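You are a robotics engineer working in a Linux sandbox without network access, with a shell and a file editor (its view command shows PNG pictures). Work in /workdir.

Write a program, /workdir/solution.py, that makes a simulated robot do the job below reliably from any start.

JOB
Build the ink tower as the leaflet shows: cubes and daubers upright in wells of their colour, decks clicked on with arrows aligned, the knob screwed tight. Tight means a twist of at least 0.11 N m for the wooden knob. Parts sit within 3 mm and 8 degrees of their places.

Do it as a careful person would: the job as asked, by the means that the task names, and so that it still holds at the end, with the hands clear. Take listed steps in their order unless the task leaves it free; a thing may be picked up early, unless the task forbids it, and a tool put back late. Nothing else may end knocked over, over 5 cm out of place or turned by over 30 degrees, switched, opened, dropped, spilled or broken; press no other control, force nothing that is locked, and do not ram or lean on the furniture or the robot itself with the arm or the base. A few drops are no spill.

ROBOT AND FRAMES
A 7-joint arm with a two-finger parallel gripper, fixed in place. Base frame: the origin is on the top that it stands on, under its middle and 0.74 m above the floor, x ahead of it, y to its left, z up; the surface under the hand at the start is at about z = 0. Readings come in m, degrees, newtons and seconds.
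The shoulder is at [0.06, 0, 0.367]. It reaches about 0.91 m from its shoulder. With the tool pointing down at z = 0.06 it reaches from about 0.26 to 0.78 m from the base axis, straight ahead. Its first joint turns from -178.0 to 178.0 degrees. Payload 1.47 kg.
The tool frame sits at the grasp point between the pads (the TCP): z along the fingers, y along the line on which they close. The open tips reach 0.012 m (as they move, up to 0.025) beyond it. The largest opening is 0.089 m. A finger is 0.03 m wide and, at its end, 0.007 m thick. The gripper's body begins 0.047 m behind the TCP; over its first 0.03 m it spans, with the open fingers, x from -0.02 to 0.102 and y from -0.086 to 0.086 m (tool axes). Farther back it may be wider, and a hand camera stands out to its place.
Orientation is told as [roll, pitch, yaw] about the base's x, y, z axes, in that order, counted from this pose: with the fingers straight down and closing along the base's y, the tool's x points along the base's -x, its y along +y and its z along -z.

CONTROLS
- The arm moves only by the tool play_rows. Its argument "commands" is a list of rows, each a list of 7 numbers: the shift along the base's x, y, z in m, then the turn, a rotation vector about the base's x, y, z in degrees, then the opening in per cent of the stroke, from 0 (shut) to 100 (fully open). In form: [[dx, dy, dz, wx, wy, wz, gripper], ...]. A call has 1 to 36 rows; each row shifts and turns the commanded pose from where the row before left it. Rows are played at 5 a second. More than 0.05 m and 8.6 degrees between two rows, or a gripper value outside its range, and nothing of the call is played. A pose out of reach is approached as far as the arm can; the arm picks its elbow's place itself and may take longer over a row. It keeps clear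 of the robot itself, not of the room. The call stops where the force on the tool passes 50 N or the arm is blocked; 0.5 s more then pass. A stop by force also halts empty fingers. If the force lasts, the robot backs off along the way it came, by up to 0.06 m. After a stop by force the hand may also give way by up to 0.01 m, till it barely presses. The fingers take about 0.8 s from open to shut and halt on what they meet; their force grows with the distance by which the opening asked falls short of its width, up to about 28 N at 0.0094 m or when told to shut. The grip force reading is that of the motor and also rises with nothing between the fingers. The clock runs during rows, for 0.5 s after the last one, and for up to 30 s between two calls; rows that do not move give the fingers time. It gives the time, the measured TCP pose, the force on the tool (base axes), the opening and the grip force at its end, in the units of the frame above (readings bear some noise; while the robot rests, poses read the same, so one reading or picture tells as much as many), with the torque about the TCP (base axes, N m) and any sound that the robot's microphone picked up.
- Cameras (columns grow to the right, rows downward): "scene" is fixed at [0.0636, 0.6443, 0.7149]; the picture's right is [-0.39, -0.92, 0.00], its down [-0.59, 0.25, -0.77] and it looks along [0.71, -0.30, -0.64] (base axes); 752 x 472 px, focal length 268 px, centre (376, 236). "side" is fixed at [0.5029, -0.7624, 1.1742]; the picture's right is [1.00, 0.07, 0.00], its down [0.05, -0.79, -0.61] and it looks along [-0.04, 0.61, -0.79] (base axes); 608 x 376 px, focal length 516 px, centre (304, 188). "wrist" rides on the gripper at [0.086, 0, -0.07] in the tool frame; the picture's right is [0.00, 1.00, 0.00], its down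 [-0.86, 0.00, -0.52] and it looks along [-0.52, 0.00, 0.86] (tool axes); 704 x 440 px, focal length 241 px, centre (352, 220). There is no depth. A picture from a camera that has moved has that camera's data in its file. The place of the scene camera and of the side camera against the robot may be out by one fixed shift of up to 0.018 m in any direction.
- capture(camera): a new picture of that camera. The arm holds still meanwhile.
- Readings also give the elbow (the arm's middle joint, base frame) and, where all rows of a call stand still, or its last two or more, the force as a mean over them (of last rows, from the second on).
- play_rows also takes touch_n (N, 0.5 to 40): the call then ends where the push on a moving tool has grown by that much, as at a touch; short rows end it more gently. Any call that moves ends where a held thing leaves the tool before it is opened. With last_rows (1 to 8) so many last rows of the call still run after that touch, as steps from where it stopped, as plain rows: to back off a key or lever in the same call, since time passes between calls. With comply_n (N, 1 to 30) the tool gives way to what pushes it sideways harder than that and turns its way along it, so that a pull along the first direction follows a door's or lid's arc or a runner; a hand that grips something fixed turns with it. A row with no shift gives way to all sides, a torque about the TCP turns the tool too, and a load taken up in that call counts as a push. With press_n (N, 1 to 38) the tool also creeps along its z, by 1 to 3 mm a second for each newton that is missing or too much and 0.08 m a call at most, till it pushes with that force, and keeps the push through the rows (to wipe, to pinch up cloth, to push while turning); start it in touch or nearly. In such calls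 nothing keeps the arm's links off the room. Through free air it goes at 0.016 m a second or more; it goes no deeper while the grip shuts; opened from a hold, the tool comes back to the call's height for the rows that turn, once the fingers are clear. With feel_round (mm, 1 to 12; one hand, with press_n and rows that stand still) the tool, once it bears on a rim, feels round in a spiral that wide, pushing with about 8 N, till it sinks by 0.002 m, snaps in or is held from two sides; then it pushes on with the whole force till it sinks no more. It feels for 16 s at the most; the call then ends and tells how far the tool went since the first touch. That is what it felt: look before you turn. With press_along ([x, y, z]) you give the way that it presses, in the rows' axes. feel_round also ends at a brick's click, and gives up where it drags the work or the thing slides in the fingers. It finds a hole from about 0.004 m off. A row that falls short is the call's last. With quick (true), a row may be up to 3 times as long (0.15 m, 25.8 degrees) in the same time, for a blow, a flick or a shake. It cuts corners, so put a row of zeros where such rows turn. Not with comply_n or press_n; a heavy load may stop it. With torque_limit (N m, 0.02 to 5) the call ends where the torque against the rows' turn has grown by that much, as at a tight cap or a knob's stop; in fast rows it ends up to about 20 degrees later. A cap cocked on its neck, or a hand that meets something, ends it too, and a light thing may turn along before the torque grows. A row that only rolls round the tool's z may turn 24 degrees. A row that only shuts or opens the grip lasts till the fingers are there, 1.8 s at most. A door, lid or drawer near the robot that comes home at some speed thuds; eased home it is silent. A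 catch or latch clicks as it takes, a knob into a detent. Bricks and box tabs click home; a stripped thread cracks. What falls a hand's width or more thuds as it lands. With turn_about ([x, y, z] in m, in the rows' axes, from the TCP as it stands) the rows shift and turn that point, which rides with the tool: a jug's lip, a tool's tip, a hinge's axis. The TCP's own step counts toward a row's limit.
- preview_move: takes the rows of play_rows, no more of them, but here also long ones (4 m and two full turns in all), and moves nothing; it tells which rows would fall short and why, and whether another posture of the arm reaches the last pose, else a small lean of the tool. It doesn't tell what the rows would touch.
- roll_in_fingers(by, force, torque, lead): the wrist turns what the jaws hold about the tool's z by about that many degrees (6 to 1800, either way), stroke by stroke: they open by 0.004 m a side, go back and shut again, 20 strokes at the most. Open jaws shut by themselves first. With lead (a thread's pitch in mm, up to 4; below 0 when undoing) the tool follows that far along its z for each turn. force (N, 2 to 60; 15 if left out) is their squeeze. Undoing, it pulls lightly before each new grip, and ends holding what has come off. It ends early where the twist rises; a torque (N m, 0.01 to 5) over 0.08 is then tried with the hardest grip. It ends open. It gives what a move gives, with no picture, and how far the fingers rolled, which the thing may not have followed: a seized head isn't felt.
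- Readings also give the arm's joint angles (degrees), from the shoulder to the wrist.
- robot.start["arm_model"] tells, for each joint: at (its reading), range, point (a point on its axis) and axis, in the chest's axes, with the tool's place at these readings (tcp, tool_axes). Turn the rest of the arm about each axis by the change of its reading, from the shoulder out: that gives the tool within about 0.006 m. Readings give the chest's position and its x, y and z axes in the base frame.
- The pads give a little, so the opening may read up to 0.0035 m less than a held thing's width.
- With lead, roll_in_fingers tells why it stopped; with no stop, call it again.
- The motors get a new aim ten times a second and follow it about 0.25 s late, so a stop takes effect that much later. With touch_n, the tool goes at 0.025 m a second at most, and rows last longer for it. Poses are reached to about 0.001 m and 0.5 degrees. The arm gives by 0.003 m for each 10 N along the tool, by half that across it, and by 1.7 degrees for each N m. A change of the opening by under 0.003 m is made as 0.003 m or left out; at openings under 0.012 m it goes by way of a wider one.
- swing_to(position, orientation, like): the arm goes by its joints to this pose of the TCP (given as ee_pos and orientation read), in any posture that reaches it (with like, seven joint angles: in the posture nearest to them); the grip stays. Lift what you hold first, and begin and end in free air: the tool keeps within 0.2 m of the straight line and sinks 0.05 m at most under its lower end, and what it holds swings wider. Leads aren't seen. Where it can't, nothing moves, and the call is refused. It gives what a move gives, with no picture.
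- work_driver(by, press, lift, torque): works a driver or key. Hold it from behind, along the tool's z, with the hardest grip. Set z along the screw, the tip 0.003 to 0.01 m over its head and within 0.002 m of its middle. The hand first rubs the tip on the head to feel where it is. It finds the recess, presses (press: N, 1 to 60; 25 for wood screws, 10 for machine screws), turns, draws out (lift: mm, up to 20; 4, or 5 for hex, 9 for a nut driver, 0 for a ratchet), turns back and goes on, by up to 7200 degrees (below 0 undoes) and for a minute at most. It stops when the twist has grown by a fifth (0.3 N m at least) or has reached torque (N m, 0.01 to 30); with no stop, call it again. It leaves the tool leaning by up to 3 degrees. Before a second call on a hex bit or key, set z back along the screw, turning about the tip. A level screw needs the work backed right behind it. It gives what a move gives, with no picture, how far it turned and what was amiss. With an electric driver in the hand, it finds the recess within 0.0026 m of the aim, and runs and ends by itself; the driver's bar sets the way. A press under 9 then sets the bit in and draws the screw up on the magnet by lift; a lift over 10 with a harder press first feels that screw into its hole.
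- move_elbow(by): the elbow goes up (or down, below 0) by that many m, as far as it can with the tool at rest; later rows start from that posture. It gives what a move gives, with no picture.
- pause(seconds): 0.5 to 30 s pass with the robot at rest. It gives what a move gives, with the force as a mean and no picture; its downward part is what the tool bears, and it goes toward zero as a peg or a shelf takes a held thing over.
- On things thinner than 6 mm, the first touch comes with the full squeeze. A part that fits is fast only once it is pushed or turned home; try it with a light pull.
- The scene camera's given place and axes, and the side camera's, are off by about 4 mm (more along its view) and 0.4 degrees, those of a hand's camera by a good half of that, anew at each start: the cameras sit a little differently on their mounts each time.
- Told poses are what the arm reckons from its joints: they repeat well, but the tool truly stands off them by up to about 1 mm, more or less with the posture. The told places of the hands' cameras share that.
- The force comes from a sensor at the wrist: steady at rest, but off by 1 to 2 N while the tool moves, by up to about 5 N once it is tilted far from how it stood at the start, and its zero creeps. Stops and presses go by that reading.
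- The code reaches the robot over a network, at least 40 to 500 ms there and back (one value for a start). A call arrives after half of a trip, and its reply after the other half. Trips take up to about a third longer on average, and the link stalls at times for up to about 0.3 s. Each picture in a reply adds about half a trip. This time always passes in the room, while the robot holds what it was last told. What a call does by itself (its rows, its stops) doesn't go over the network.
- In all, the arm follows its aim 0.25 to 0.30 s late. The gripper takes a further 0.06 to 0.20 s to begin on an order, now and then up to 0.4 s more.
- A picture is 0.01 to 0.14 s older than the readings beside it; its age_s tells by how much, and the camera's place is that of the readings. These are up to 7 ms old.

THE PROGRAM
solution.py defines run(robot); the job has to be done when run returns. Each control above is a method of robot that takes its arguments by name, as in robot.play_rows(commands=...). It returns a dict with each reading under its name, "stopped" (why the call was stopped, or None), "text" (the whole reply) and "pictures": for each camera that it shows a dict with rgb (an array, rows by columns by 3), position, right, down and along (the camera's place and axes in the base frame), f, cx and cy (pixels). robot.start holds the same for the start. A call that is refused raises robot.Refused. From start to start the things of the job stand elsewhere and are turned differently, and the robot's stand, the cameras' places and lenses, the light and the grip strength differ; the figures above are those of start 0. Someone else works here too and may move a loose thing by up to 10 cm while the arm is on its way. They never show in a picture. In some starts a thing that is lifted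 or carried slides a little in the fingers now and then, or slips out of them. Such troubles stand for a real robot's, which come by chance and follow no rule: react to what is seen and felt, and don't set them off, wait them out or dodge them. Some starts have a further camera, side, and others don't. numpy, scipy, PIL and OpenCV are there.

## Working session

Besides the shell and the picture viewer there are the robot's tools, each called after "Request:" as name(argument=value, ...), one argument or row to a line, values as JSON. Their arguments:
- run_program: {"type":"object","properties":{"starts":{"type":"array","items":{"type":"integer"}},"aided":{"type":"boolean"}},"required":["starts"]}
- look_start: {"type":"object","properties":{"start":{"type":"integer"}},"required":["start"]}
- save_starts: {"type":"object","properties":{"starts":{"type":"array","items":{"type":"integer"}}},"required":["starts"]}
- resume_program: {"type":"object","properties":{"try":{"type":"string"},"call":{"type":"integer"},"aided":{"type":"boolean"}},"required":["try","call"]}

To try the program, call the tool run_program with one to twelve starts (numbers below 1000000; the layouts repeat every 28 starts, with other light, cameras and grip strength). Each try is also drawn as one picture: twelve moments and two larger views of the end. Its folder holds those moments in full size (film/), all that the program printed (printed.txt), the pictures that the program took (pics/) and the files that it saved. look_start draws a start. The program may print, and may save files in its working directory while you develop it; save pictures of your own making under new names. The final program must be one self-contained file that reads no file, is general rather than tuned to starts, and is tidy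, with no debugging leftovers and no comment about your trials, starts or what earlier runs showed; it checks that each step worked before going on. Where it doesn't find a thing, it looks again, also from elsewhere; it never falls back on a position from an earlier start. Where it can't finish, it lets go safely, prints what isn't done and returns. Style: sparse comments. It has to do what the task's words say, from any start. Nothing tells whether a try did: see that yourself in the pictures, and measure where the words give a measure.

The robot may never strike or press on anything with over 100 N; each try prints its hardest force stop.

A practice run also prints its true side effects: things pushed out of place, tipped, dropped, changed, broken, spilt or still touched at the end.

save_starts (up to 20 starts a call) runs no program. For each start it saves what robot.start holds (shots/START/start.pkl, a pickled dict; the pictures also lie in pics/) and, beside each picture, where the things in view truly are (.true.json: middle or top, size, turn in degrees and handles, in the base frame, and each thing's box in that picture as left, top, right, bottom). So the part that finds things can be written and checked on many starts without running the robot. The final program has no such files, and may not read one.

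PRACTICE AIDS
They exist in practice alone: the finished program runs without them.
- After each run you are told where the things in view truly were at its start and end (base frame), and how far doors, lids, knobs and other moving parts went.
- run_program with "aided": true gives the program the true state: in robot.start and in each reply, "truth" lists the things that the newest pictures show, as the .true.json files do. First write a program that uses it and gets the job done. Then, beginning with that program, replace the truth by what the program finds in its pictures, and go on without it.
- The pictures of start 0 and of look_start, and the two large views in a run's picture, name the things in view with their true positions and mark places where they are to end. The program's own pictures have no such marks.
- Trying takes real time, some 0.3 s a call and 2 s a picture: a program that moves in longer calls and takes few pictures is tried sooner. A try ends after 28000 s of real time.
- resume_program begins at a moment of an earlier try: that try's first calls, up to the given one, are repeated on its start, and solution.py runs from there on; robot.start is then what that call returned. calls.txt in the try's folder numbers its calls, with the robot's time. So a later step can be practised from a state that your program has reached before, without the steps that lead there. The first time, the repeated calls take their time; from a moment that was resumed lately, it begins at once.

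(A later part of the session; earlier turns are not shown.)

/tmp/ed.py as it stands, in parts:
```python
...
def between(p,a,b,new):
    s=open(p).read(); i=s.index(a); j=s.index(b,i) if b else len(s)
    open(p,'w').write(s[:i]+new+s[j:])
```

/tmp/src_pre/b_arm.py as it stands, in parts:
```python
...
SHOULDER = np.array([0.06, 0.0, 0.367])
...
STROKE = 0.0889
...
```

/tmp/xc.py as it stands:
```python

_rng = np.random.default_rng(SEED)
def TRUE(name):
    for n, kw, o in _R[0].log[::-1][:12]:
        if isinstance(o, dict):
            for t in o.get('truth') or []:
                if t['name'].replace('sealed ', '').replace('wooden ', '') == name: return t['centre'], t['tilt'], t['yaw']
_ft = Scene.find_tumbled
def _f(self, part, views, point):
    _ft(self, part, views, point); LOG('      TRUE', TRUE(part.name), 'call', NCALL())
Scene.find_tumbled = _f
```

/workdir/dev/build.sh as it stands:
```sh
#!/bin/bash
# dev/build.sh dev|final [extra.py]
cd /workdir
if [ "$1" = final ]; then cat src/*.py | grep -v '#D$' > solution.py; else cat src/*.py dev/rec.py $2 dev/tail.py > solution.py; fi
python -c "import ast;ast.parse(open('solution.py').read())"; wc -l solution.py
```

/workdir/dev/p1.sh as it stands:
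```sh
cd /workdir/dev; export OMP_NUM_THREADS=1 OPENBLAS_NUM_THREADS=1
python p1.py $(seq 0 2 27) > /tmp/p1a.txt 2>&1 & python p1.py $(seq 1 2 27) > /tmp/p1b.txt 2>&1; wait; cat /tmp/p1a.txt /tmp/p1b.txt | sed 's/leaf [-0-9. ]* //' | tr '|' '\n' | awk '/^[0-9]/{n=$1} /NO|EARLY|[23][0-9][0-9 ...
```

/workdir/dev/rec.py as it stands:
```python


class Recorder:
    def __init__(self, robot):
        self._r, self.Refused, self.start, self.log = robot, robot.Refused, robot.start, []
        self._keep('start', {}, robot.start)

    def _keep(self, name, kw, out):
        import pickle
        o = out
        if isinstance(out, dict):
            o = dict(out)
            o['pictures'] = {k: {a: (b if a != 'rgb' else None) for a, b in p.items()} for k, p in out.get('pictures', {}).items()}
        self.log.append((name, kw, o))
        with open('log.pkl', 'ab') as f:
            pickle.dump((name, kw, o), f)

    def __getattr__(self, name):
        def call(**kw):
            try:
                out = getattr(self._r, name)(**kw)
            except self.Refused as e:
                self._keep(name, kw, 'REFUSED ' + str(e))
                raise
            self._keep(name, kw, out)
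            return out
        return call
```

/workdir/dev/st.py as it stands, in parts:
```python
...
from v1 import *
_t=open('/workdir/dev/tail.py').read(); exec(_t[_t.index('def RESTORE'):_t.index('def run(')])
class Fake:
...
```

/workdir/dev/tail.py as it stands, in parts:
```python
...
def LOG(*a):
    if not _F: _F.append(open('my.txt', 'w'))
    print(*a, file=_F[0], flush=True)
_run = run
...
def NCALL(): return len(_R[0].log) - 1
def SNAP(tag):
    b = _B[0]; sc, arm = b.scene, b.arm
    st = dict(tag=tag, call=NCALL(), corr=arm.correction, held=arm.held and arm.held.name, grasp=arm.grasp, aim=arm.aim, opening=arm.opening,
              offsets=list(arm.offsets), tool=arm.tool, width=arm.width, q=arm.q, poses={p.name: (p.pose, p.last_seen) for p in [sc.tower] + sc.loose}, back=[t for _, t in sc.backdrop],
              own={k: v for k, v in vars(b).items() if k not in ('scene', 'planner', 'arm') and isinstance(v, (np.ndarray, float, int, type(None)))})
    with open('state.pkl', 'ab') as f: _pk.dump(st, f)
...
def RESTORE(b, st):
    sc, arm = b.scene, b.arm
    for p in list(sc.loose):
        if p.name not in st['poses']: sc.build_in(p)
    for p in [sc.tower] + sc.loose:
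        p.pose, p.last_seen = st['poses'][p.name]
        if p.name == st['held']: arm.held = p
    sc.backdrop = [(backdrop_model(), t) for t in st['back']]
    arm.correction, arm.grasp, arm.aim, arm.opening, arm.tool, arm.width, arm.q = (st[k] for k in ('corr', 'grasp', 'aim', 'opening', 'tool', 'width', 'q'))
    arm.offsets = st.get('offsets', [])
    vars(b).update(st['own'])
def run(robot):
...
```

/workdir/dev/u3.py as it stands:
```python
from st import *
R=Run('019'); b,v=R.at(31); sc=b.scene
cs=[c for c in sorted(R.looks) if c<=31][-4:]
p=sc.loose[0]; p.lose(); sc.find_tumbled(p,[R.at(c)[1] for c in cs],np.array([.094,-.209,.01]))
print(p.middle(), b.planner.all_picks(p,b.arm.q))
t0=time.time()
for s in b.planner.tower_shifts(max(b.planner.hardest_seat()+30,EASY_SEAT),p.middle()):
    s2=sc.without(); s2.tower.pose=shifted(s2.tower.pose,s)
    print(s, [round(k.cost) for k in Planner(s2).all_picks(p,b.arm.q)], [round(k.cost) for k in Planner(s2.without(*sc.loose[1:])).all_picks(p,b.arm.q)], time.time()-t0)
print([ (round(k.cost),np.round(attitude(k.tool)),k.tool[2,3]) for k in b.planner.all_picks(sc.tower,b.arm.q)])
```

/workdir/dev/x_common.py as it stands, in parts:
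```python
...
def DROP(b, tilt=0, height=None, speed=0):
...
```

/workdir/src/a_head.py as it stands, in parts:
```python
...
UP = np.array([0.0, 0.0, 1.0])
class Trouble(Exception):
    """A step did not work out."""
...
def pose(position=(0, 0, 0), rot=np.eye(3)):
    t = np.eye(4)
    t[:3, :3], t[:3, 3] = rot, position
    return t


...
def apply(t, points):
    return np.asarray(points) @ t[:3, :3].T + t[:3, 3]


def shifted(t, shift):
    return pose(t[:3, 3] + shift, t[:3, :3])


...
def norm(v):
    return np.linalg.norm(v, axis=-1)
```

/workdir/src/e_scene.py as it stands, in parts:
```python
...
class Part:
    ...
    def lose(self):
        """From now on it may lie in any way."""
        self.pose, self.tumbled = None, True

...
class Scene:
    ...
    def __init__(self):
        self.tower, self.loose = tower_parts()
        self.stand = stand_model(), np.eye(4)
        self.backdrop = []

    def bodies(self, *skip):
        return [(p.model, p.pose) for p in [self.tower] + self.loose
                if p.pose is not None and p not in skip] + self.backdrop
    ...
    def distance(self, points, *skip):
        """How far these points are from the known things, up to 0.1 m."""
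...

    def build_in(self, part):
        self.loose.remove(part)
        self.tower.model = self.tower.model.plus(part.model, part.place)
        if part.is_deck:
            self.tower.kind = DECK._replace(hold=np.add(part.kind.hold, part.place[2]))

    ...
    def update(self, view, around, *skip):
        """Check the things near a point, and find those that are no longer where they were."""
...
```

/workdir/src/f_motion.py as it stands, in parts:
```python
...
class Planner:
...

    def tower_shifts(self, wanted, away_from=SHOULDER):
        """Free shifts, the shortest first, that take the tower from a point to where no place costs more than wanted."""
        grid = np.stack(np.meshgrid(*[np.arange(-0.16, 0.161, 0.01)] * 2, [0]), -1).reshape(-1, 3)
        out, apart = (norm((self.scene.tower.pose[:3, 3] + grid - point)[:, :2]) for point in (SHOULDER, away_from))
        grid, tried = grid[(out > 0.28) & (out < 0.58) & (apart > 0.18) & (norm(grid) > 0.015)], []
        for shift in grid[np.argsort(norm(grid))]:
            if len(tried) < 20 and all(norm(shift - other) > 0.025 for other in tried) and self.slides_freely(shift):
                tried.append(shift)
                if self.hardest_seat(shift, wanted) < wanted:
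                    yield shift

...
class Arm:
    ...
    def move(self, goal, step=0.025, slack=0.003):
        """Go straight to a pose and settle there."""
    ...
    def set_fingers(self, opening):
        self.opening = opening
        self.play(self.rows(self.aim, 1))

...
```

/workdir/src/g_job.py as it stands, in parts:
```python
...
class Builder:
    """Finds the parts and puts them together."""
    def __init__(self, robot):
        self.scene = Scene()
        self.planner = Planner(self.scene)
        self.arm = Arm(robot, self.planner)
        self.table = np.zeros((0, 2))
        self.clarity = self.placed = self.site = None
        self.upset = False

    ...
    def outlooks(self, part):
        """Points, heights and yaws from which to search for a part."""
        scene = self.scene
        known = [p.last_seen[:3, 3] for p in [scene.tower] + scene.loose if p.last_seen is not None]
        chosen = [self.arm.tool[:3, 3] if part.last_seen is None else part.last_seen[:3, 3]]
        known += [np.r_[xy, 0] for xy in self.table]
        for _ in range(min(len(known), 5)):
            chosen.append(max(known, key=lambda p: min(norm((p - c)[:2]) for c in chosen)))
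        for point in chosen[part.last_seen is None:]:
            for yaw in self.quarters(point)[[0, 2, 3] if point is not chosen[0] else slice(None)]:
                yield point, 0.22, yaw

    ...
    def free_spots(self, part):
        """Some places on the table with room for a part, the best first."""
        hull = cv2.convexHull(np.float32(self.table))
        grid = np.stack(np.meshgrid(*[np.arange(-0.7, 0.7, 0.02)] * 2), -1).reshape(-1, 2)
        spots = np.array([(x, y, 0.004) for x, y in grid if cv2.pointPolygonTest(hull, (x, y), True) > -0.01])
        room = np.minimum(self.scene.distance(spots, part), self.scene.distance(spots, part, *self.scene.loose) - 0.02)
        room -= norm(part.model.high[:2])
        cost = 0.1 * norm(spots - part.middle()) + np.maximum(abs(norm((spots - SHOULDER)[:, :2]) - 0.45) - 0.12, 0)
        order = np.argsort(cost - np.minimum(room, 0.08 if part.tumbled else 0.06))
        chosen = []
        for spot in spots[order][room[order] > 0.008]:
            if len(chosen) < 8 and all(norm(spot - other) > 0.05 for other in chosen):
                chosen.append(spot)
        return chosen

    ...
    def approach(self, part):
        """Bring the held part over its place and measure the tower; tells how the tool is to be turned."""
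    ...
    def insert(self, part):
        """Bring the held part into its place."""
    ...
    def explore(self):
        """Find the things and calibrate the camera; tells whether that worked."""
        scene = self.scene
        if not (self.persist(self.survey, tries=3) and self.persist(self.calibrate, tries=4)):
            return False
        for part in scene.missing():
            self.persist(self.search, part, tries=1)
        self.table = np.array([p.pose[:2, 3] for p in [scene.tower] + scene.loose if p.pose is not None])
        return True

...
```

```bash
cd /workdir/dev; cat > /tmp/e3.py <<'EOF'
import sys; sys.path.insert(0,'/workdir/dev'); from ed import *
between('/workdir/src/f_motion.py','    def tower_shifts(','            if len(tried) < 20','''    def tower_shifts(self, wanted, away_from=SHOULDER):
        """Free shifts, the best first, that take the tower from a point to where no place costs more than wanted."""
        tower, tried = self.scene.tower, []
        spots = self.scene.table_spots(0.01)
        shifts = (spots - tower.pose[:3, 3]) * (1, 1, 0)
        out, apart = (norm((spots - point)[:, :2]) for point in (SHOULDER, away_from))
        order = np.argsort(norm(shifts) - 0.5 * self.scene.distance(spots, tower))
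        for shift in shifts[order][((out > 0.28) & (out < 0.58) & (apart > 0.18) & (abs(norm(shifts) - 0.12) < 0.105))[order]]:
''')
sub('/workdir/src/e_scene.py',[
("""        self.backdrop = []

""","""        self.backdrop = []
        self.table = np.zeros((0, 2))

"""),
("""    def build_in(self, part):""","""    def table_spots(self, pitch):
        \"\"\"Points just over the table, within the area in which the things were first seen.\"\"\"
        hull = cv2.convexHull(np.float32(self.table))
        grid = np.stack(np.meshgrid(*[np.arange(-0.7, 0.7, pitch)] * 2), -1).reshape(-1, 2)
        return np.array([(x, y, 0.004) for x, y in grid if cv2.pointPolygonTest(hull, (x, y), True) > -0.01])

    def build_in(self, part):"""),
])
sub('/workdir/src/g_job.py',[
("""        self.table = np.zeros((0, 2))
""",""),
("for xy in self.table]","for xy in scene.table]"),
("""        hull = cv2.convexHull(np.float32(self.table))
        grid = np.stack(np.meshgrid(*[np.arange(-0.7, 0.7, 0.02)] * 2), -1).reshape(-1, 2)
        spots = np.array([(x, y, 0.004) for x, y in grid if cv2.pointPolygonTest(hull, (x, y), True) > -0.01])
""","""        spots = self.scene.table_spots(0.02)
"""),
("        self.table = np.array([p.pose","        scene.table = np.array([p.pose"),
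])
sub('/workdir/dev/tail.py',[
("    vars(b).update(st['own'])","    vars(b).update(st['own']); sc.table = st['own'].get('table', st.get('table'))\n    for p in sc.loose: p.tumbled = p.name in st.get('tumbled', ())\n    b.placed = next((p for p in sc.loose if p.name == st.get('placed')), None)"),
("              offsets=list(arm.offsets),","              table=sc.table, tumbled=[p.name for p in sc.loose if p.tumbled], placed=b.placed and b.placed.name, offsets=list(arm.offsets),"),
])
EOF
python /tmp/e3.py; cat p1.py; export OMP_NUM_THREADS=1 OPENBLAS_NUM_THREADS=1; python u3.py | cut -c1-100 | head -6
```

```text
# offline planner test with true poses
from v1 import *
class Fake:
    Refused=KeyError
    def __init__(s,d): s.start=dict(d,stopped=None)
def setup(s):
    d=pickle.load(open(f'../shots/{s}/start.pkl','rb')); T=truth(s); b=Builder(Fake(d)); sc=b.scene
    for p in [sc.tower]+sc.loose:
        n=p.name if p.name!='knob' else 'wooden knob'
        p.pose=p.last_seen=tp(T[n]) if n in T else pose((.02,.3,0))
    f=f'/tmp/leaf{s}.npy'
    if not os.path.exists(f): np.save(f,find_leaflet([View(d['pictures']['wrist'],toolof(d))]))
    sc.backdrop=[(backdrop_model(),np.load(f))]
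    b.table=np.array([p.pose[:2,3] for p in [sc.tower]+sc.loose]); return b
def go(b,q,out):
    ch=b.planner.route(b.arm.q,q,b.arm.spheres(),b.arm.held)
    if ch is None: out.append('NOROUTE'); 
    elif len(ch)>1: out.append('v%d'%len(ch))
    b.arm.q=q
if __name__=='__main__':
  for s in map(int,sys.argv[1:]):
    b=setup(s); sc=b.scene; arm=b.arm; t0=time.time(); line=[]
    if b.planner.hardest_seat()>EASY_SEAT: sc.tower.pose=shifted(sc.tower.pose,next(b.planner.tower_shifts())); line.append('SHIFT')
    for p in list(sc.loose):
        out=[]; show=False
        try:
            if p.kind.name=='deck':
                for o in b.neighbours(sc.tower,.2):
                    if o is p: continue
                    later=Planner(sc.at_turn_of(o)).all_picks(o,arm.q)
                    if not (later and later[0].cost<330):
                        st,_=b.choose_pick(o,True); g=squared(o,inverse(st.tool)@o.pose); o.pose=o.settled(b.resting_place(o,g,arm.q).tool@g); out.append('EARLY %s %.0f@%.0f'%(o.name,st.cost,attitude(st.tool)[1])); show=True
            for k in range(3):
                st,aside=b.choose_pick(p,False); arm.width=b.widest_opening(p,st); go(b,st.posture,out)
                out.append('%.0f'%st.cost+('@%.0f'%attitude(st.tool)[1] if aside else '')+(' q56 %.0f %.0f'%tuple(st.posture[4:6]) if abs(st.posture[4])>40 else '')); show|=st.cost>200 or aside
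                arm.held=p; arm.grasp=squared(p,inverse(st.tool)@p.pose); arm.width=p.kind.width
                if not aside: break
                r=b.resting_place(p,arm.grasp,arm.q); go(b,r.posture,out); p.pose=p.settled(r.tool@arm.grasp); arm.held=None
            se=b.planner.seats(p,arm.q,arm.grasp)
            if not se: out.append('NOSEAT')
            else: go(b,se[0].posture,out); out.append('s%.0f'%se[0].cost+('F' if abs(se[0].posture[4])>100 else '')); show|=se[0].cost>200
        except Trouble as e: out.append('NO '+str(e))
        arm.held=None; sc.build_in(p)
        if show or 'NO' in ''.join(out): line.append(p.name+' '+' '.join(o for o in out if o[0] not in 'v'))
    t=sc.backdrop[0][1]; print(s,'%.0fs leaf %.2f %.2f %.0f'%(time.time()-t0,t[0,3],t[1,3],heading(t[:,0])),' | '.join(line),flush=True)
[ 0.09 -0.21  0.01] []
[0.13 0.04 0.  ] [522, 529, 573, 578, 617, 635, 651, 663, 719] [406, 429, 465, 469, 557] 6.888585567
[0.16 0.04 0.  ] [522, 529, 573, 578, 617, 635, 651, 663, 719] [406, 429, 465, 469, 557] 10.94554185
[0.19 0.04 0.  ] [522, 529, 573, 578, 617, 635, 651, 663, 719] [406, 429, 465, 469, 557] 14.33914685
[0.21 0.06 0.  ] [522, 529, 573, 578, 617, 635, 651, 663, 719] [406, 429, 465, 469, 557] 17.70018172
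[(7, array([ 0., -0.]), np.float64(0.14279308545039437)), (14, array([-270.,   -0.]), np.float64(0.1
```

```bash
cd /workdir/dev; sed -i 's/b.table=np.array/sc.table=np.array/; s/next(b.planner.tower_shifts())/next(b.planner.tower_shifts(min(b.planner.hardest_seat()-40,2*EASY)))/' p1.py; cat p1.sh; export OMP_NUM_THREADS=1 OPENBLAS_NUM_THREADS=1; time bash p1.sh 2>&1 | grep -i 'SHIFT\|NO\|Error' | cut -c1-260; cd ..; dev/build.sh dev
```

```text
cd /workdir/dev; export OMP_NUM_THREADS=1 OPENBLAS_NUM_THREADS=1
python p1.py $(seq 0 2 27) > /tmp/p1a.txt 2>&1 & python p1.py $(seq 1 2 27) > /tmp/p1b.txt 2>&1; wait; cat /tmp/p1a.txt /tmp/p1b.txt | sed 's/leaf [-0-9. ]* //' | tr '|' '\n' | awk '/^[0-9]/{n=$1} /NO|EARLY|[23][0-9][0-9]|@-?[45]|knob|rror/{print n": "$0}' | cut -c1-200
0:  knob 69@-15 5 s11
6:  knob 43@15 4 s9
1:  knob 46@-15 6 s9
2109 solution.py
real	5m33.455s
user	9m59.958s
sys	0m0.321s
```

```bash
cd /workdir; grep -h SHIFT /tmp/p1a.txt /tmp/p1b.txt | cut -c1-200; cat /tmp/p1a.txt /tmp/p1b.txt | wc -l
```

```text
4 18s leaf 0.47 -0.19 0 SHIFT | yellow cube 69@-15 4 s85 | teal cube 77@-25 6 s91
10 17s leaf 0.48 0.22 48 SHIFT | red cube 223@-25 8 s93
11 17s leaf 0.61 -0.11 -44 SHIFT | yellow cube 41@15 4 s93 | blue cube 45@-15 4 s93 | blue dauber 46@-15 6 s19
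28
```

Request:
run_program(
  starts=[60,61,62],
)

```text
start 60: the program ran to its end; ended at 849 s after 413 calls; force stops 0; side effects: none; picture: runs/020_start60/film.png
truly, at the start (base frame, m): tower base middle [0.153, -0.217, 0.03], turned 137.0 degrees; sealed pink cube middle [0.409, -0.229, 0.011], turned -48.0 degrees; sealed orange cube middle [0.09, -0.468, 0.011], turned 74.0 degrees; sealed red cube middle [0.305, 0.124, 0.011], turned 79.0 degrees; sealed purple cube middle [0.277, -0.301, 0.011], turned 9.0 degrees; sealed yellow cube middle [0.216, 0.089, 0.011], turned -68.0 degrees; sealed green cube middle [0.151, -0.428, 0.011], turned 97.0 degrees; sealed teal cube middle [0.203, 0.036, 0.011], turned 89.0 degrees; sealed blue cube middle [0.256, -0.637, 0.011], turned 99.0 degrees; pink dauber middle [0.213, -0.395, 0.02], turned -63.0 degrees; red dauber middle [0.238, -0.083, 0.02], turned -175.0 degrees; green dauber middle [0.393, -0.54, 0.02], turned 61.0 degrees; blue dauber middle [0.222, 0.167, 0.02], turned -110.0 degrees; cube deck middle [0.335, -0.422, 0.025], turned 75.0 degrees; dauber deck middle [0.502, -0.507, 0.033], turned -42.0 degrees; wooden knob middle [0.329, -0.072, 0.015], turned 0.0 degrees
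truly, at the end (base frame, m): tower base middle [0.151, -0.269, 0.03], turned 137.0 degrees; sealed pink cube middle [0.192, -0.269, 0.026], turned -44.0 degrees; sealed orange cube middle [0.149, -0.229, 0.026], turned 136.0 degrees; sealed red cube middle [0.11, -0.27, 0.026], turned 137.0 degrees; sealed purple cube middle [0.152, -0.31, 0.026], turned -43.0 degrees; sealed yellow cube middle [0.192, -0.269, 0.067], turned 136.0 degrees; sealed green cube middle [0.15, -0.229, 0.067], turned 136.0 degrees; sealed teal cube middle [0.11, -0.271, 0.067], turned 137.0 degrees; sealed blue cube middle [0.152, -0.31, 0.067], turned 137.0 degrees; pink dauber middle [0.191, -0.269, 0.117], turned 77.0 degrees; red dauber middle [0.15, -0.229, 0.117], turned 141.0 degrees; green dauber middle [0.11, -0.27, 0.117], turned 106.0 degrees; blue dauber middle [0.152, -0.31, 0.117], turned -93.0 degrees; cube deck middle [0.151, -0.269, 0.076], turned 136.0 degrees; dauber deck middle [0.151, -0.269, 0.125], turned 136.0 degrees; wooden knob middle [0.151, -0.269, 0.164], turned -44.0 degrees
The tower is built and its knob is tight.

start 61: the program ran to its end; ended at 1063 s after 471 calls; force stops 0; side effects: none; picture: runs/020_start61/film.png
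truly, at the start (base frame, m): tower base middle [0.151, -0.301, 0.03], turned -87.0 degrees; sealed pink cube middle [0.222, -0.134, 0.011], turned 141.0 degrees; sealed orange cube middle [0.267, -0.398, 0.011], turned 54.0 degrees; sealed red cube middle [0.256, -0.193, 0.011], turned 160.0 degrees; sealed purple cube middle [0.133, -0.41, 0.011], turned -118.0 degrees; sealed yellow cube middle [0.31, -0.096, 0.011], turned 52.0 degrees; sealed green cube middle [0.372, -0.353, 0.011], turned 44.0 degrees; sealed teal cube middle [0.218, -0.055, 0.011], turned 21.0 degrees; sealed blue cube middle [0.065, -0.643, 0.011], turned 6.0 degrees; pink dauber middle [0.395, -0.526, 0.02], turned 28.0 degrees; red dauber middle [0.408, -0.042, 0.02], turned -69.0 degrees; green dauber middle [0.354, -0.457, 0.02], turned 95.0 degrees; blue dauber middle [0.271, -0.244, 0.02], turned -108.0 degrees; cube deck middle [0.359, -0.215, 0.025], turned -14.0 degrees; dauber deck middle [0.304, -0.56, 0.033], turned -96.0 degrees; wooden knob middle [0.2, -0.684, 0.015], turned 168.0 degrees
truly, at the end (base frame, m): tower base middle [0.151, -0.301, 0.03], turned -87.0 degrees; sealed pink cube middle [0.121, -0.274, 0.026], turned -177.0 degrees; sealed orange cube middle [0.124, -0.332, 0.026], turned -88.0 degrees; sealed red cube middle [0.181, -0.329, 0.026], turned -87.0 degrees; sealed purple cube middle [0.178, -0.271, 0.026], turned -87.0 degrees; sealed yellow cube middle [0.121, -0.274, 0.067], turned -177.0 degrees; sealed green cube middle [0.123, -0.332, 0.067], turned 3.0 degrees; sealed teal cube middle [0.182, -0.329, 0.067], turned -177.0 degrees; sealed blue cube middle [0.178, -0.271, 0.067], turned -177.0 degrees; pink dauber middle [0.121, -0.274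, 0.117], turned 106.0 degrees; red dauber middle [0.124, -0.331, 0.117], turned -37.0 degrees; green dauber middle [0.181, -0.328, 0.117], turned -116.0 degrees; blue dauber middle [0.178, -0.271, 0.117], turned -47.0 degrees; cube deck middle [0.151, -0.301, 0.076], turned -87.0 degrees; dauber deck middle [0.151, -0.301, 0.125], turned -87.0 degrees; wooden knob middle [0.151, -0.301, 0.164], turned -130.0 degrees
Trouble: the views of the tower base disagree
Trouble: the fingers did not get a proper hold of the blue cube
Trouble: the green dauber slipped out of the fingers
The tower is built and its knob is tight.

start 62: the program ran to its end; ended at 872 s after 374 calls; force stops 0; side effects: none; picture: runs/020_start62/film.png
truly, at the start (base frame, m): tower base middle [0.228, -0.293, 0.03], turned -58.0 degrees; sealed pink cube middle [0.385, 0.021, 0.011], turned -146.0 degrees; sealed orange cube middle [0.367, -0.318, 0.011], turned -125.0 degrees; sealed red cube middle [0.326, 0.2, 0.011], turned -62.0 degrees; sealed purple cube middle [0.249, 0.023, 0.011], turned -99.0 degrees; sealed yellow cube middle [0.444, 0.197, 0.011], turned 95.0 degrees; sealed green cube middle [0.336, -0.587, 0.011], turned -113.0 degrees; sealed teal cube middle [0.197, -0.164, 0.011], turned -81.0 degrees; sealed blue cube middle [0.375, -0.519, 0.011], turned -169.0 degrees; pink dauber middle [0.49, -0.507, 0.02], turned -116.0 degrees; red dauber middle [0.163, 0.017, 0.02], turned 75.0 degrees; green dauber middle [0.373, -0.244, 0.02], turned 27.0 degrees; blue dauber middle [0.444, 0.03, 0.02], turned 51.0 degrees; cube deck middle [0.369, -0.082, 0.025], turned -91.0 degrees; dauber deck middle [0.218, -0.659, 0.033], turned 6.0 degrees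; wooden knob middle [0.396, -0.671, 0.015], turned 28.0 degrees
truly, at the end (base frame, m): tower base middle [0.228, -0.293, 0.03], turned -58.0 degrees; sealed pink cube middle [0.188, -0.284, 0.026], turned -148.0 degrees; sealed orange cube middle [0.219, -0.333, 0.026], turned -148.0 degrees; sealed red cube middle [0.268, -0.302, 0.026], turned 32.0 degrees; sealed purple cube middle [0.236, -0.253, 0.026], turned 122.0 degrees; sealed yellow cube middle [0.188, -0.284, 0.067], turned 122.0 degrees; sealed green cube middle [0.218, -0.333, 0.067], turned -148.0 degrees; sealed teal cube middle [0.268, -0.303, 0.067], turned 122.0 degrees; sealed blue cube middle [0.237, -0.254, 0.067], turned -148.0 degrees; pink dauber middle [0.188, -0.284, 0.117], turned 7.0 degrees; red dauber middle [0.219, -0.334, 0.117], turned 138.0 degrees; green dauber middle [0.267, -0.303, 0.117], turned 119.0 degrees; blue dauber middle [0.237, -0.254, 0.117], turned 53.0 degrees; cube deck middle [0.228, -0.293, 0.076], turned -58.0 degrees; dauber deck middle [0.228, -0.293, 0.125], turned -58.0 degrees; wooden knob middle [0.228, -0.293, 0.164], turned 60.0 degrees
The tower is built and its knob is tight.
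```

```bash
cd /workdir; cat > dev/brief.sh <<'EOF'
#!/bin/bash
# unusual lines of a run's log
for r in "$@"; do echo "#### $r"; python - /workdir/runs/$r*/my.txt <<'P'
import sys,re
for f in sys.argv[1:]:
  cur=''; print('##',f.split('/')[-2])
  for l in open(f):
    l=l.rstrip(); n=[float(x) for x in re.findall(r'-?\d+\.?\d*',l)]; s=l.strip(); show=False
    if s.startswith('=='): cur=s[3:].split(' call')[0]; continue
    if s.startswith(('!!','hunt','glimpse','SLID','REFUSED','shift','felt','END','Trace','File','survey','calibrated','search','elbow','TRUE','DROP')) or 'Error' in s: show=True
    if s.startswith('pick') and n[0]>200: show=True
    if s.startswith('seat cost') and n[0]>180: show=True
    if s.startswith('tower [') and (max(map(abs,n[:2]))>1.5 or n[-1]<0.3): show=True
    if s.startswith('touched') and (n[2]>2.5 and 'knob' not in cur or max(map(abs,n[:2]))>1.3): show=True
    if s.startswith('verify') and (max(map(abs,n[:2]))>1.2 or n[-2]+.4*n[-1]<0.9): show=True
    if s.startswith('fast') and 'knob' not in cur: show=True
    if s.startswith('gripped') and max(map(abs,n[:2]))>2: show=True
    if show: print(cur[:12].ljust(12),s[:150])
P
done
EOF
chmod +x dev/brief.sh; dev/brief.sh 020
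```

```text
#### 020
## 020_start60
             survey [ 0.45 -0.19] 0.0 []
             calibrated [1.03 2.88 1.4 ] [ 152.95 -216.75] [0.67 0.85 0.98 0.97]
pink cube    shift [ -2.84 -53.14   0.  ]
purple cube  touched [ 0.87 -0.37  3.6 ] tool frame [0.32 0.87]
cube deck    touched [-0.46 -0.25  4.21] tool frame [-0.5  -0.17]
dauber deck  touched [-0.19 -0.01  4.51] tool frame [-0.14 -0.14]
pink dauber  touched [0.7  0.17 7.05] tool frame [-0.71 -0.03]
red dauber   REFUSED [-26.  -4.  -1. 172.   0.  12.   4.] [-68. -40.   0. 168.  -0.  51.   5.]
red dauber   REFUSED [-58. -31.   0. 169.   0.  42.   4.] [-68. -40.   0. 168.  -0.  51.   5.]
red dauber   REFUSED [-64. -37.  -2. 168.  -2.  49.   6.] [-68. -40.   0. 168.  -0.  51.   5.]
red dauber   REFUSED [-64. -37.  -2. 168.  -2.  49.   6.] [-67. -39.  -1. 168.  -1.  51.   6.]
red dauber   REFUSED [-64. -37.  -2. 168.  -2.  49.   6.] [-67. -39.  -1. 168.  -1.  51.   6.]
red dauber   REFUSED [-64. -37.  -2. 168.  -2.  49.   6.] [-66. -39.  -1. 168.  -1.  50.   6.]
red dauber   REFUSED [-65. -38.  -3. 168.  -2.  50.   6.] [-68. -40.   0. 168.  -0.  51.   5.]
red dauber   REFUSED [-65. -38.  -3. 168.  -2.  50.   6.] [-68. -39.  -1. 168.  -1.  51.   6.]
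red dauber   REFUSED [-65. -38.  -3. 168.  -2.  50.   6.] [-67. -39.  -1. 168.  -1.  51.   6.]
red dauber   REFUSED [-65. -38.  -3. 168.  -2.  50.   6.] [-67. -39.  -1. 168.  -1.  51.   6.]
red dauber   REFUSED [-65. -38.  -3. 168.  -2.  50.   6.] [-67. -39.  -1. 168.  -1.  51.   6.]
red dauber   REFUSED [-65. -38.  -3. 168.  -2.  50.   6.] [-66. -39.  -2. 168.  -1.  51.   6.]
red dauber   REFUSED [-65. -38.  -3. 168.  -2.  50.   6.] [-66. -39.  -2. 168.  -2.  50.   6.]
red dauber   REFUSED [-65. -38.  -3. 168.  -2.  50.   6.] [-65. -38.  -2. 168.  -2.  50.   6.]
red dauber   touched [0.07 0.3  7.38] tool frame [-0.27 -0.14]
green dauber touched [0.06 0.48 6.95] tool frame [-0.07 -0.47]
knob         END real 1256 cpu 120 calls 413
## 020_start61
             survey [ 0.46 -0.31] 0.0 []
             calibrated [0.67 0.31 0.96] [ 150.76 -301.43] [0.73 0.36 0.9  0.88]
             !! TROUBLE the views of the tower base disagree call 17
             calibrated [ 2.58 -0.57  1.13] [ 150.58 -300.62] [0.88 0.88 0.77 0.65]
pink cube    touched [-0.24 -0.06  3.66] tool frame [-0.24  0.05]
pink cube    verify [-0.46  0.08  0.  ] yaw -0.4 score -1.00 share 0.00
pink cube    hunt pink cube 4 flat 0.0155 0 free 0.0292 0 True [ 120.62 -272.84   25.77] like 0.87
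yellow cube  touched [-0.09 -0.64  4.04] tool frame [-0.12  0.64]
blue cube    !! TROUBLE the fingers did not get a proper hold of the blue cube call 218
blue cube    search blue cube ['blue cube']
blue cube    glimpse blue cube [  94.07 -567.9    15.48] 0.0060 0.95
blue cube    hunt blue cube 4 flat 0.0647 0 free 0.0646 2 False [  92.76 -567.82   10.47] like 0.97
pink dauber  SLID
green dauber !! TROUBLE the green dauber slipped out of the fingers call 339
green dauber search green dauber ['green dauber']
green dauber glimpse green dauber [ 298.68 -374.74   11.1 ] 0.0060 0.97
green dauber hunt green dauber 4 flat 0.0508 90 free 0.0509 89 False [ 299.64 -374.74    8.72] like 0.96
green dauber hunt green dauber 4 flat 0.0286 0 free 0.0286 2 False [ 319.78 -381.24   20.  ] like 0.91
blue dauber  touched [0.93 0.51 6.63] tool frame [-1.06 -0.07]
knob         END real 1541 cpu 171 calls 471
## 020_start62
             survey [ 0.51 -0.25] 0.0 []
             calibrated [0.32 1.22 3.06] [ 228.4  -293.85] [0.9  0.93 0.74 0.68]
pink cube    SLID
blue dauber  touched [-0.37 -0.28  7.26] tool frame [0.41 0.2 ]
knob         END real 1231 cpu 113 calls 374
```

```bash
cd /workdir; cat > dev/x3.py <<'EOF'

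_insert = Builder.insert
_done = set()
def _ins(b, part):
    if part.name in _done or _rng.random() > PROB[part.kind.name]:
        _done.add(part.name); return _insert(b, part)
    _done.add(part.name); arm, tower = b.arm, b.scene.tower
    if _rng.random() < 0.55: dx, dy, h = 0, 0, _rng.uniform(0.025, 0.085)
    else: (dx, dy), h = _rng.uniform(-0.025, 0.025, 2), _rng.uniform(0.075, 0.09)
    rot = b.approach(part)
    seat = lambda z: pose(apply(tower.pose, part.place + (dx, dy, z)) - rot @ arm.grasp[:3, 3], rot)
    arm.move(seat(max(h, 0.075))); arm.move(seat(h))
    arm.held = None; part.lose(); LOG('   DROP', part.name, np.round((dx, dy, h), 3), 'call', NCALL())
    arm.set_fingers(min(arm.width + 0.012, STROKE)); arm.move(shifted(arm.aim, UP * 0.03)); arm.set_fingers(0)
    raise Trouble('dropped')
Builder.insert = _ins
def EXTRA(robot):
    global _rng
    _rng = np.random.default_rng(int(robot.start['pictures']['wrist']['rgb'].sum()))
    _run(robot)
EOF
cat > /tmp/head.py <<'EOF'
SEED=1
PROB={'cube':0.3,'deck':0.5,'dauber':0.5,'knob':1}
EOF
cat /tmp/head.py /tmp/xc.py dev/x3.py > /tmp/extra.py; dev/build.sh dev /tmp/extra.py
```

```text
2142 solution.py
```

Request:
run_program(
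  starts=[63,64,65,68,69,70],
  aided=true,
)

```text
start 63: the program ran to its end; ended at 1525 s after 708 calls; force stops 0; side effects: none; picture: runs/021_start63/film.png
truly, at the start (base frame, m): tower base middle [0.314, -0.208, 0.03], turned 102.0 degrees; sealed pink cube middle [0.554, 0.14, 0.011], turned 122.0 degrees; sealed orange cube middle [0.278, -0.59, 0.011], turned 125.0 degrees; sealed red cube middle [0.39, 0.146, 0.011], turned 139.0 degrees; sealed purple cube middle [0.252, -0.071, 0.011], turned 153.0 degrees; sealed yellow cube middle [0.384, 0.084, 0.011], turned -8.0 degrees; sealed green cube middle [0.383, -0.364, 0.011], turned -57.0 degrees; sealed teal cube middle [0.179, -0.029, 0.011], turned -125.0 degrees; sealed blue cube middle [0.278, -0.418, 0.011], turned 169.0 degrees; pink dauber middle [0.151, -0.28, 0.02], turned -148.0 degrees; red dauber middle [0.281, 0.064, 0.02], turned -115.0 degrees; green dauber middle [0.324, -0.476, 0.02], turned -121.0 degrees; blue dauber middle [0.445, -0.088, 0.02], turned 23.0 degrees; cube deck middle [0.356, -0.026, 0.025], turned 168.0 degrees; dauber deck middle [0.131, -0.48, 0.033], turned -164.0 degrees; wooden knob middle [0.46, -0.166, 0.015], turned 45.0 degrees
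truly, at the end (base frame, m): tower base middle [0.314, -0.208, 0.03], turned 102.0 degrees; sealed pink cube middle [0.349, -0.231, 0.026], turned 12.0 degrees; sealed orange cube middle [0.336, -0.174, 0.026], turned 102.0 degrees; sealed red cube middle [0.28, -0.186, 0.026], turned -78.0 degrees; sealed purple cube middle [0.293, -0.243, 0.026], turned -168.0 degrees; sealed yellow cube middle [0.349, -0.231, 0.067], turned -78.0 degrees; sealed green cube middle [0.336, -0.174, 0.067], turned -77.0 degrees; sealed teal cube middle [0.28, -0.186, 0.067], turned -78.0 degrees; sealed blue cube middle [0.293, -0.243, 0.067], turned 12.0 degrees; pink dauber middle [0.348, -0.231, 0.117], turned 69.0 degrees; red dauber middle [0.337, -0.174, 0.117], turned 0.0 degrees; green dauber middle [0.28, -0.186, 0.117], turned -20.0 degrees; blue dauber middle [0.293, -0.242, 0.117], turned 125.0 degrees; cube deck middle [0.314, -0.208, 0.076], turned 102.0 degrees; dauber deck middle [0.314, -0.208, 0.125], turned 102.0 degrees; wooden knob middle [0.314, -0.208, 0.164], turned 46.0 degrees
Trouble: dropped
Trouble: dropped
Trouble: the blue cube slipped out of the fingers
Trouble: dropped
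Trouble: dropped
Trouble: dropped
The tower is built and its knob is tight.

start 64: the program ran to its end; ended at 1296 s after 651 calls; force stops 0; side effects: none; picture: runs/021_start64/film.png
truly, at the start (base frame, m): tower base middle [0.32, -0.248, 0.03], turned 118.0 degrees; sealed pink cube middle [0.365, 0.256, 0.011], turned -101.0 degrees; sealed orange cube middle [0.47, -0.286, 0.011], turned 31.0 degrees; sealed red cube middle [0.306, 0.191, 0.011], turned 15.0 degrees; sealed purple cube middle [0.324, 0.128, 0.011], turned -125.0 degrees; sealed yellow cube middle [0.436, 0.014, 0.011], turned -9.0 degrees; sealed green cube middle [0.809, -0.282, 0.011], turned -174.0 degrees; sealed teal cube middle [0.422, 0.14, 0.011], turned 120.0 degrees; sealed blue cube middle [0.763, -0.207, 0.011], turned 143.0 degrees; pink dauber middle [0.598, -0.346, 0.02], turned 102.0 degrees; red dauber middle [0.314, 0.327, 0.02], turned -146.0 degrees; green dauber middle [0.67, -0.352, 0.02], turned -156.0 degrees; blue dauber middle [0.255, 0.004, 0.02], turned 3.0 degrees; cube deck middle [0.512, -0.064, 0.025], turned -101.0 degrees; dauber deck middle [0.606, -0.178, 0.033], turned 42.0 degrees; wooden knob middle [0.634, -0.392, 0.015], turned -159.0 degrees
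truly, at the end (base frame, m): tower base middle [0.321, -0.249, 0.03], turned 118.0 degrees; sealed pink cube middle [0.36, -0.261, 0.026], turned -152.0 degrees; sealed orange cube middle [0.333, -0.21, 0.026], turned 28.0 degrees; sealed red cube middle [0.282, -0.237, 0.026], turned 118.0 degrees; sealed purple cube middle [0.309, -0.288, 0.026], turned 118.0 degrees; sealed yellow cube middle [0.36, -0.26, 0.067], turned 118.0 degrees; sealed green cube middle [0.332, -0.21, 0.067], turned -152.0 degrees; sealed teal cube middle [0.282, -0.237, 0.067], turned -62.0 degrees; sealed blue cube middle [0.309, -0.288, 0.067], turned -152.0 degrees; pink dauber middle [0.359, -0.261, 0.117], turned -26.0 degrees; red dauber middle [0.332, -0.21, 0.117], turned -178.0 degrees; green dauber middle [0.282, -0.237, 0.117], turned -68.0 degrees; blue dauber middle [0.309, -0.288, 0.117], turned 62.0 degrees; cube deck middle [0.321, -0.249, 0.076], turned 118.0 degrees; dauber deck middle [0.321, -0.249, 0.125], turned 118.0 degrees; wooden knob middle [0.321, -0.249, 0.164], turned 176.0 degrees
Trouble: dropped
Trouble: dropped
Trouble: dropped
Trouble: dropped
Trouble: dropped
Trouble: dropped
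Trouble: dropped
Trouble: the knob sticks where it lies
The tower is built and its knob is tight.

start 65: the program ran to its end; ended at 1424 s after 582 calls; force stops 0; side effects: none; picture: runs/021_start65/film.png
truly, at the start (base frame, m): tower base middle [0.165, -0.345, 0.03], turned 3.0 degrees; sealed pink cube middle [0.347, -0.252, 0.011], turned 109.0 degrees; sealed orange cube middle [0.358, -0.739, 0.011], turned 71.0 degrees; sealed red cube middle [0.448, 0.146, 0.011], turned 58.0 degrees; sealed purple cube middle [0.371, -0.355, 0.011], turned 140.0 degrees; sealed yellow cube middle [0.456, 0.032, 0.011], turned -149.0 degrees; sealed green cube middle [0.432, -0.671, 0.011], turned -118.0 degrees; sealed teal cube middle [0.332, -0.083, 0.011], turned -133.0 degrees; sealed blue cube middle [0.516, -0.603, 0.011], turned 121.0 degrees; pink dauber middle [0.112, -0.448, 0.02], turned -159.0 degrees; red dauber middle [0.318, -0.03, 0.02], turned 63.0 degrees; green dauber middle [0.199, -0.474, 0.02], turned -26.0 degrees; blue dauber middle [0.349, -0.168, 0.02], turned 110.0 degrees; cube deck middle [0.245, -0.201, 0.025], turned 75.0 degrees; dauber deck middle [0.367, -0.57, 0.033], turned 101.0 degrees; wooden knob middle [0.263, -0.57, 0.015], turned -99.0 degrees
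truly, at the end (base frame, m): tower base middle [0.165, -0.345, 0.03], turned 3.0 degrees; sealed pink cube middle [0.137, -0.375, 0.026], turned 93.0 degrees; sealed orange cube middle [0.196, -0.372, 0.026], turned -88.0 degrees; sealed red cube middle [0.193, -0.315, 0.026], turned -87.0 degrees; sealed purple cube middle [0.134, -0.318, 0.026], turned 93.0 degrees; sealed yellow cube middle [0.137, -0.376, 0.067], turned 93.0 degrees; sealed green cube middle [0.195, -0.372, 0.067], turned 3.0 degrees; sealed teal cube middle [0.193, -0.315, 0.067], turned 3.0 degrees; sealed blue cube middle [0.135, -0.318, 0.067], turned 93.0 degrees; pink dauber middle [0.138, -0.375, 0.117], turned -7.0 degrees; red dauber middle [0.167, -0.381, 0.11], turned 118.0 degrees; green dauber middle [0.32, -0.46, 0.02], turned -26.0 degrees; blue dauber middle [0.349, -0.168, 0.02], turned 110.0 degrees; cube deck middle [0.165, -0.345, 0.076], turned 3.0 degrees; dauber deck middle [0.165, -0.345, 0.125], turned 3.0 degrees; wooden knob middle [0.263, -0.57, 0.015], turned -99.0 degrees
Trouble: dropped
Trouble: dropped
Trouble: dropped
Trouble: there is no way to take the red dauber
Trouble: there is no way to take the red dauber
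Trouble: there is no way to take the red dauber
Trouble: there is no way to take the red dauber
Trouble: there is no way to take the red dauber
Trouble: there is no way to take the red dauber
Trouble: there is no way to take the red dauber
Trouble: there is no way to take the red dauber
Trouble: there is no way to take the red dauber
Trouble: there is no way to take the red dauber
Trouble: there is no way to take the red dauber
Not done: red dauber, green dauber, blue dauber, knob

start 68: the program ran to its end; ended at 691 s after 387 calls; force stops 0; side effects: none; picture: runs/021_start68/film.png
truly, at the start (base frame, m): tower base middle [0.361, 0.109, 0.03], turned 11.0 degrees; sealed pink cube middle [0.075, 0.428, 0.011], turned 175.0 degrees; sealed orange cube middle [0.533, 0.163, 0.011], turned 71.0 degrees; sealed red cube middle [0.017, 0.479, 0.011], turned -110.0 degrees; sealed purple cube middle [0.173, 0.088, 0.011], turned 95.0 degrees; sealed yellow cube middle [0.273, 0.222, 0.011], turned -140.0 degrees; sealed green cube middle [0.608, 0.291, 0.011], turned -106.0 degrees; sealed teal cube middle [0.017, 0.259, 0.011], turned 138.0 degrees; sealed blue cube middle [0.502, 0.007, 0.011], turned -112.0 degrees; pink dauber middle [0.779, 0.271, 0.02], turned -2.0 degrees; red dauber middle [-0.125, 0.284, 0.02], turned 170.0 degrees; green dauber middle [0.595, 0.16, 0.02], turned 114.0 degrees; blue dauber middle [0.263, 0.298, 0.02], turned -68.0 degrees; cube deck middle [0.132, 0.29, 0.025], turned -49.0 degrees; dauber deck middle [0.401, 0.281, 0.033], turned 71.0 degrees; wooden knob middle [0.631, 0.41, 0.015], turned 14.0 degrees
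truly, at the end (base frame, m): tower base middle [0.361, 0.109, 0.03], turned 11.0 degrees; sealed pink cube middle [0.339, 0.075, 0.026], turned 101.0 degrees; sealed orange cube middle [0.395, 0.087, 0.026], turned 11.0 degrees; sealed red cube middle [0.385, 0.143, 0.026], turned 11.0 degrees; sealed purple cube middle [0.328, 0.132, 0.026], turned 11.0 degrees; sealed yellow cube middle [0.07, 0.443, 0.011], turned -150.0 degrees; sealed green cube middle [0.608, 0.291, 0.011], turned -106.0 degrees; sealed teal cube middle [0.017, 0.259, 0.011], turned 138.0 degrees; sealed blue cube middle [0.502, 0.007, 0.011], turned -112.0 degrees; pink dauber middle [0.779, 0.271, 0.02], turned -2.0 degrees; red dauber middle [-0.125, 0.284, 0.02], turned 170.0 degrees; green dauber middle [0.595, 0.16, 0.02], turned 114.0 degrees; blue dauber middle [0.263, 0.298, 0.02], turned -68.0 degrees; cube deck middle [0.361, 0.109, 0.076], turned 11.0 degrees; dauber deck middle [0.401, 0.281, 0.033], turned 71.0 degrees; wooden knob middle [0.631, 0.41, 0.015], turned 14.0 degrees
Trouble: dropped
Trouble: dropped
Trouble: there is no way to take the yellow cube
Trouble: there is no clear way
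Trouble: there is no clear way
Trouble: there is no clear way
Trouble: there is no clear way
Trouble: there is no clear way
Trouble: there is no clear way
Trouble: there is no clear way
Trouble: there is no clear way
Trouble: there is no clear way
Trouble: there is no clear way
Not done: yellow cube, green cube, teal cube, blue cube, dauber deck, pink dauber, red dauber, green dauber, blue dauber, knob

start 69: the program ran to its end; ended at 2330 s after 1003 calls; force stops 0; side effects: none; picture: runs/021_start69/film.png
truly, at the start (base frame, m): tower base middle [0.394, 0.256, 0.03], turned 79.0 degrees; sealed pink cube middle [0.427, 0.613, 0.011], turned -79.0 degrees; sealed orange cube middle [0.265, -0.083, 0.011], turned -25.0 degrees; sealed red cube middle [0.356, 0.674, 0.011], turned 129.0 degrees; sealed purple cube middle [0.127, 0.229, 0.011], turned -64.0 degrees; sealed yellow cube middle [0.188, 0.466, 0.011], turned -28.0 degrees; sealed green cube middle [0.528, -0.004, 0.011], turned -20.0 degrees; sealed teal cube middle [0.326, 0.555, 0.011], turned -100.0 degrees; sealed blue cube middle [0.266, 0.186, 0.011], turned -83.0 degrees; pink dauber middle [0.26, 0.097, 0.02], turned -90.0 degrees; red dauber middle [0.117, 0.484, 0.02], turned 164.0 degrees; green dauber middle [0.17, 0.138, 0.02], turned -55.0 degrees; blue dauber middle [0.208, 0.545, 0.02], turned 160.0 degrees; cube deck middle [0.394, 0.435, 0.025], turned 94.0 degrees; dauber deck middle [0.348, 0.04, 0.033], turned 173.0 degrees; wooden knob middle [0.226, 0.285, 0.015], turned 151.0 degrees
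truly, at the end (base frame, m): tower base middle [0.394, 0.256, 0.03], turned 79.0 degrees; sealed pink cube middle [0.417, 0.221, 0.026], turned -101.0 degrees; sealed orange cube middle [0.428, 0.278, 0.026], turned 169.0 degrees; sealed red cube middle [0.372, 0.29, 0.026], turned -101.0 degrees; sealed purple cube middle [0.36, 0.233, 0.026], turned -11.0 degrees; sealed yellow cube middle [0.417, 0.222, 0.067], turned 169.0 degrees; sealed green cube middle [0.428, 0.279, 0.067], turned -11.0 degrees; sealed teal cube middle [0.371, 0.29, 0.067], turned 79.0 degrees; sealed blue cube middle [0.36, 0.233, 0.067], turned -101.0 degrees; pink dauber middle [0.417, 0.222, 0.117], turned -10.0 degrees; red dauber middle [0.428, 0.278, 0.117], turned 74.0 degrees; green dauber middle [0.372, 0.29, 0.117], turned -78.0 degrees; blue dauber middle [0.361, 0.233, 0.117], turned 179.0 degrees; cube deck middle [0.394, 0.256, 0.076], turned 79.0 degrees; dauber deck middle [0.394, 0.256, 0.125], turned 79.0 degrees; wooden knob middle [0.394, 0.256, 0.164], turned 113.0 degrees
Trouble: the fingers did not get a proper hold of the purple cube
Trouble: dropped
Trouble: the cube deck is nowhere to be seen
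Trouble: the cube deck is nowhere to be seen
Trouble: dropped
Trouble: there is no way to take the blue cube
Trouble: the blue cube sticks where it lies
Trouble: dropped
Trouble: dropped
Trouble: dropped
Trouble: dropped
Trouble: the knob sticks where it lies
The tower is built and its knob is tight.

start 70: the program ran to its end; ended at 1053 s after 540 calls; force stops 10, the hardest at 79 N; side effects: none; picture: runs/021_start70/film.png
truly, at the start (base frame, m): tower base middle [0.257, -0.267, 0.03], turned -88.0 degrees; sealed pink cube middle [0.369, 0.166, 0.011], turned -122.0 degrees; sealed orange cube middle [0.092, -0.457, 0.011], turned 69.0 degrees; sealed red cube middle [0.502, 0.015, 0.011], turned 0.0 degrees; sealed purple cube middle [0.373, 0.092, 0.011], turned 88.0 degrees; sealed yellow cube middle [0.273, -0.006, 0.011], turned 61.0 degrees; sealed green cube middle [0.098, -0.573, 0.011], turned 20.0 degrees; sealed teal cube middle [0.181, -0.092, 0.011], turned -95.0 degrees; sealed blue cube middle [0.436, -0.53, 0.011], turned 32.0 degrees; pink dauber middle [0.29, -0.415, 0.02], turned 62.0 degrees; red dauber middle [0.303, -0.13, 0.02], turned 20.0 degrees; green dauber middle [0.328, -0.379, 0.02], turned -8.0 degrees; blue dauber middle [0.378, 0.01, 0.02], turned 110.0 degrees; cube deck middle [0.398, -0.101, 0.025], turned -176.0 degrees; dauber deck middle [0.329, -0.51, 0.033], turned 155.0 degrees; wooden knob middle [0.083, -0.243, 0.015], turned 81.0 degrees
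truly, at the end (base frame, m): tower base middle [0.096, -0.398, 0.03], turned -121.0 degrees; sealed pink cube middle [0.086, -0.359, 0.026], turned -31.0 degrees; sealed orange cube middle [0.057, -0.408, 0.026], turned 59.0 degrees; sealed red cube middle [0.107, -0.437, 0.026], turned 59.0 degrees; sealed purple cube middle [0.136, -0.388, 0.026], turned -30.0 degrees; sealed yellow cube middle [0.086, -0.359, 0.067], turned 60.0 degrees; sealed green cube middle [0.057, -0.408, 0.067], turned 60.0 degrees; sealed teal cube middle [0.107, -0.437, 0.067], turned 60.0 degrees; sealed blue cube middle [0.136, -0.388, 0.067], turned -30.0 degrees; pink dauber middle [0.29, -0.415, 0.02], turned 62.0 degrees; red dauber middle [0.303, -0.13, 0.02], turned 20.0 degrees; green dauber middle [0.328, -0.379, 0.02], turned -8.0 degrees; blue dauber middle [0.378, 0.01, 0.02], turned 110.0 degrees; cube deck middle [0.096, -0.398, 0.076], turned -120.0 degrees; dauber deck middle [0.096, -0.398, 0.125], turned -120.0 degrees; wooden knob middle [0.083, -0.243, 0.015], turned 81.0 degrees
Trouble: dropped
Trouble: dropped
Trouble: the dauber deck is nowhere to be seen
Trouble: the dauber deck is nowhere to be seen
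Trouble: the arm fell short of its aim
Trouble: the arm fell short of its aim
Trouble: the arm fell short of its aim
Trouble: the arm fell short of its aim
Trouble: the arm fell short of its aim
Trouble: the arm fell short of its aim
Trouble: the arm fell short of its aim
Trouble: the arm fell short of its aim
Trouble: the arm fell short of its aim
Trouble: the arm fell short of its aim
Trouble: the arm fell short of its aim
Not done: dauber deck, pink dauber, red dauber, green dauber, blue dauber, knob
```

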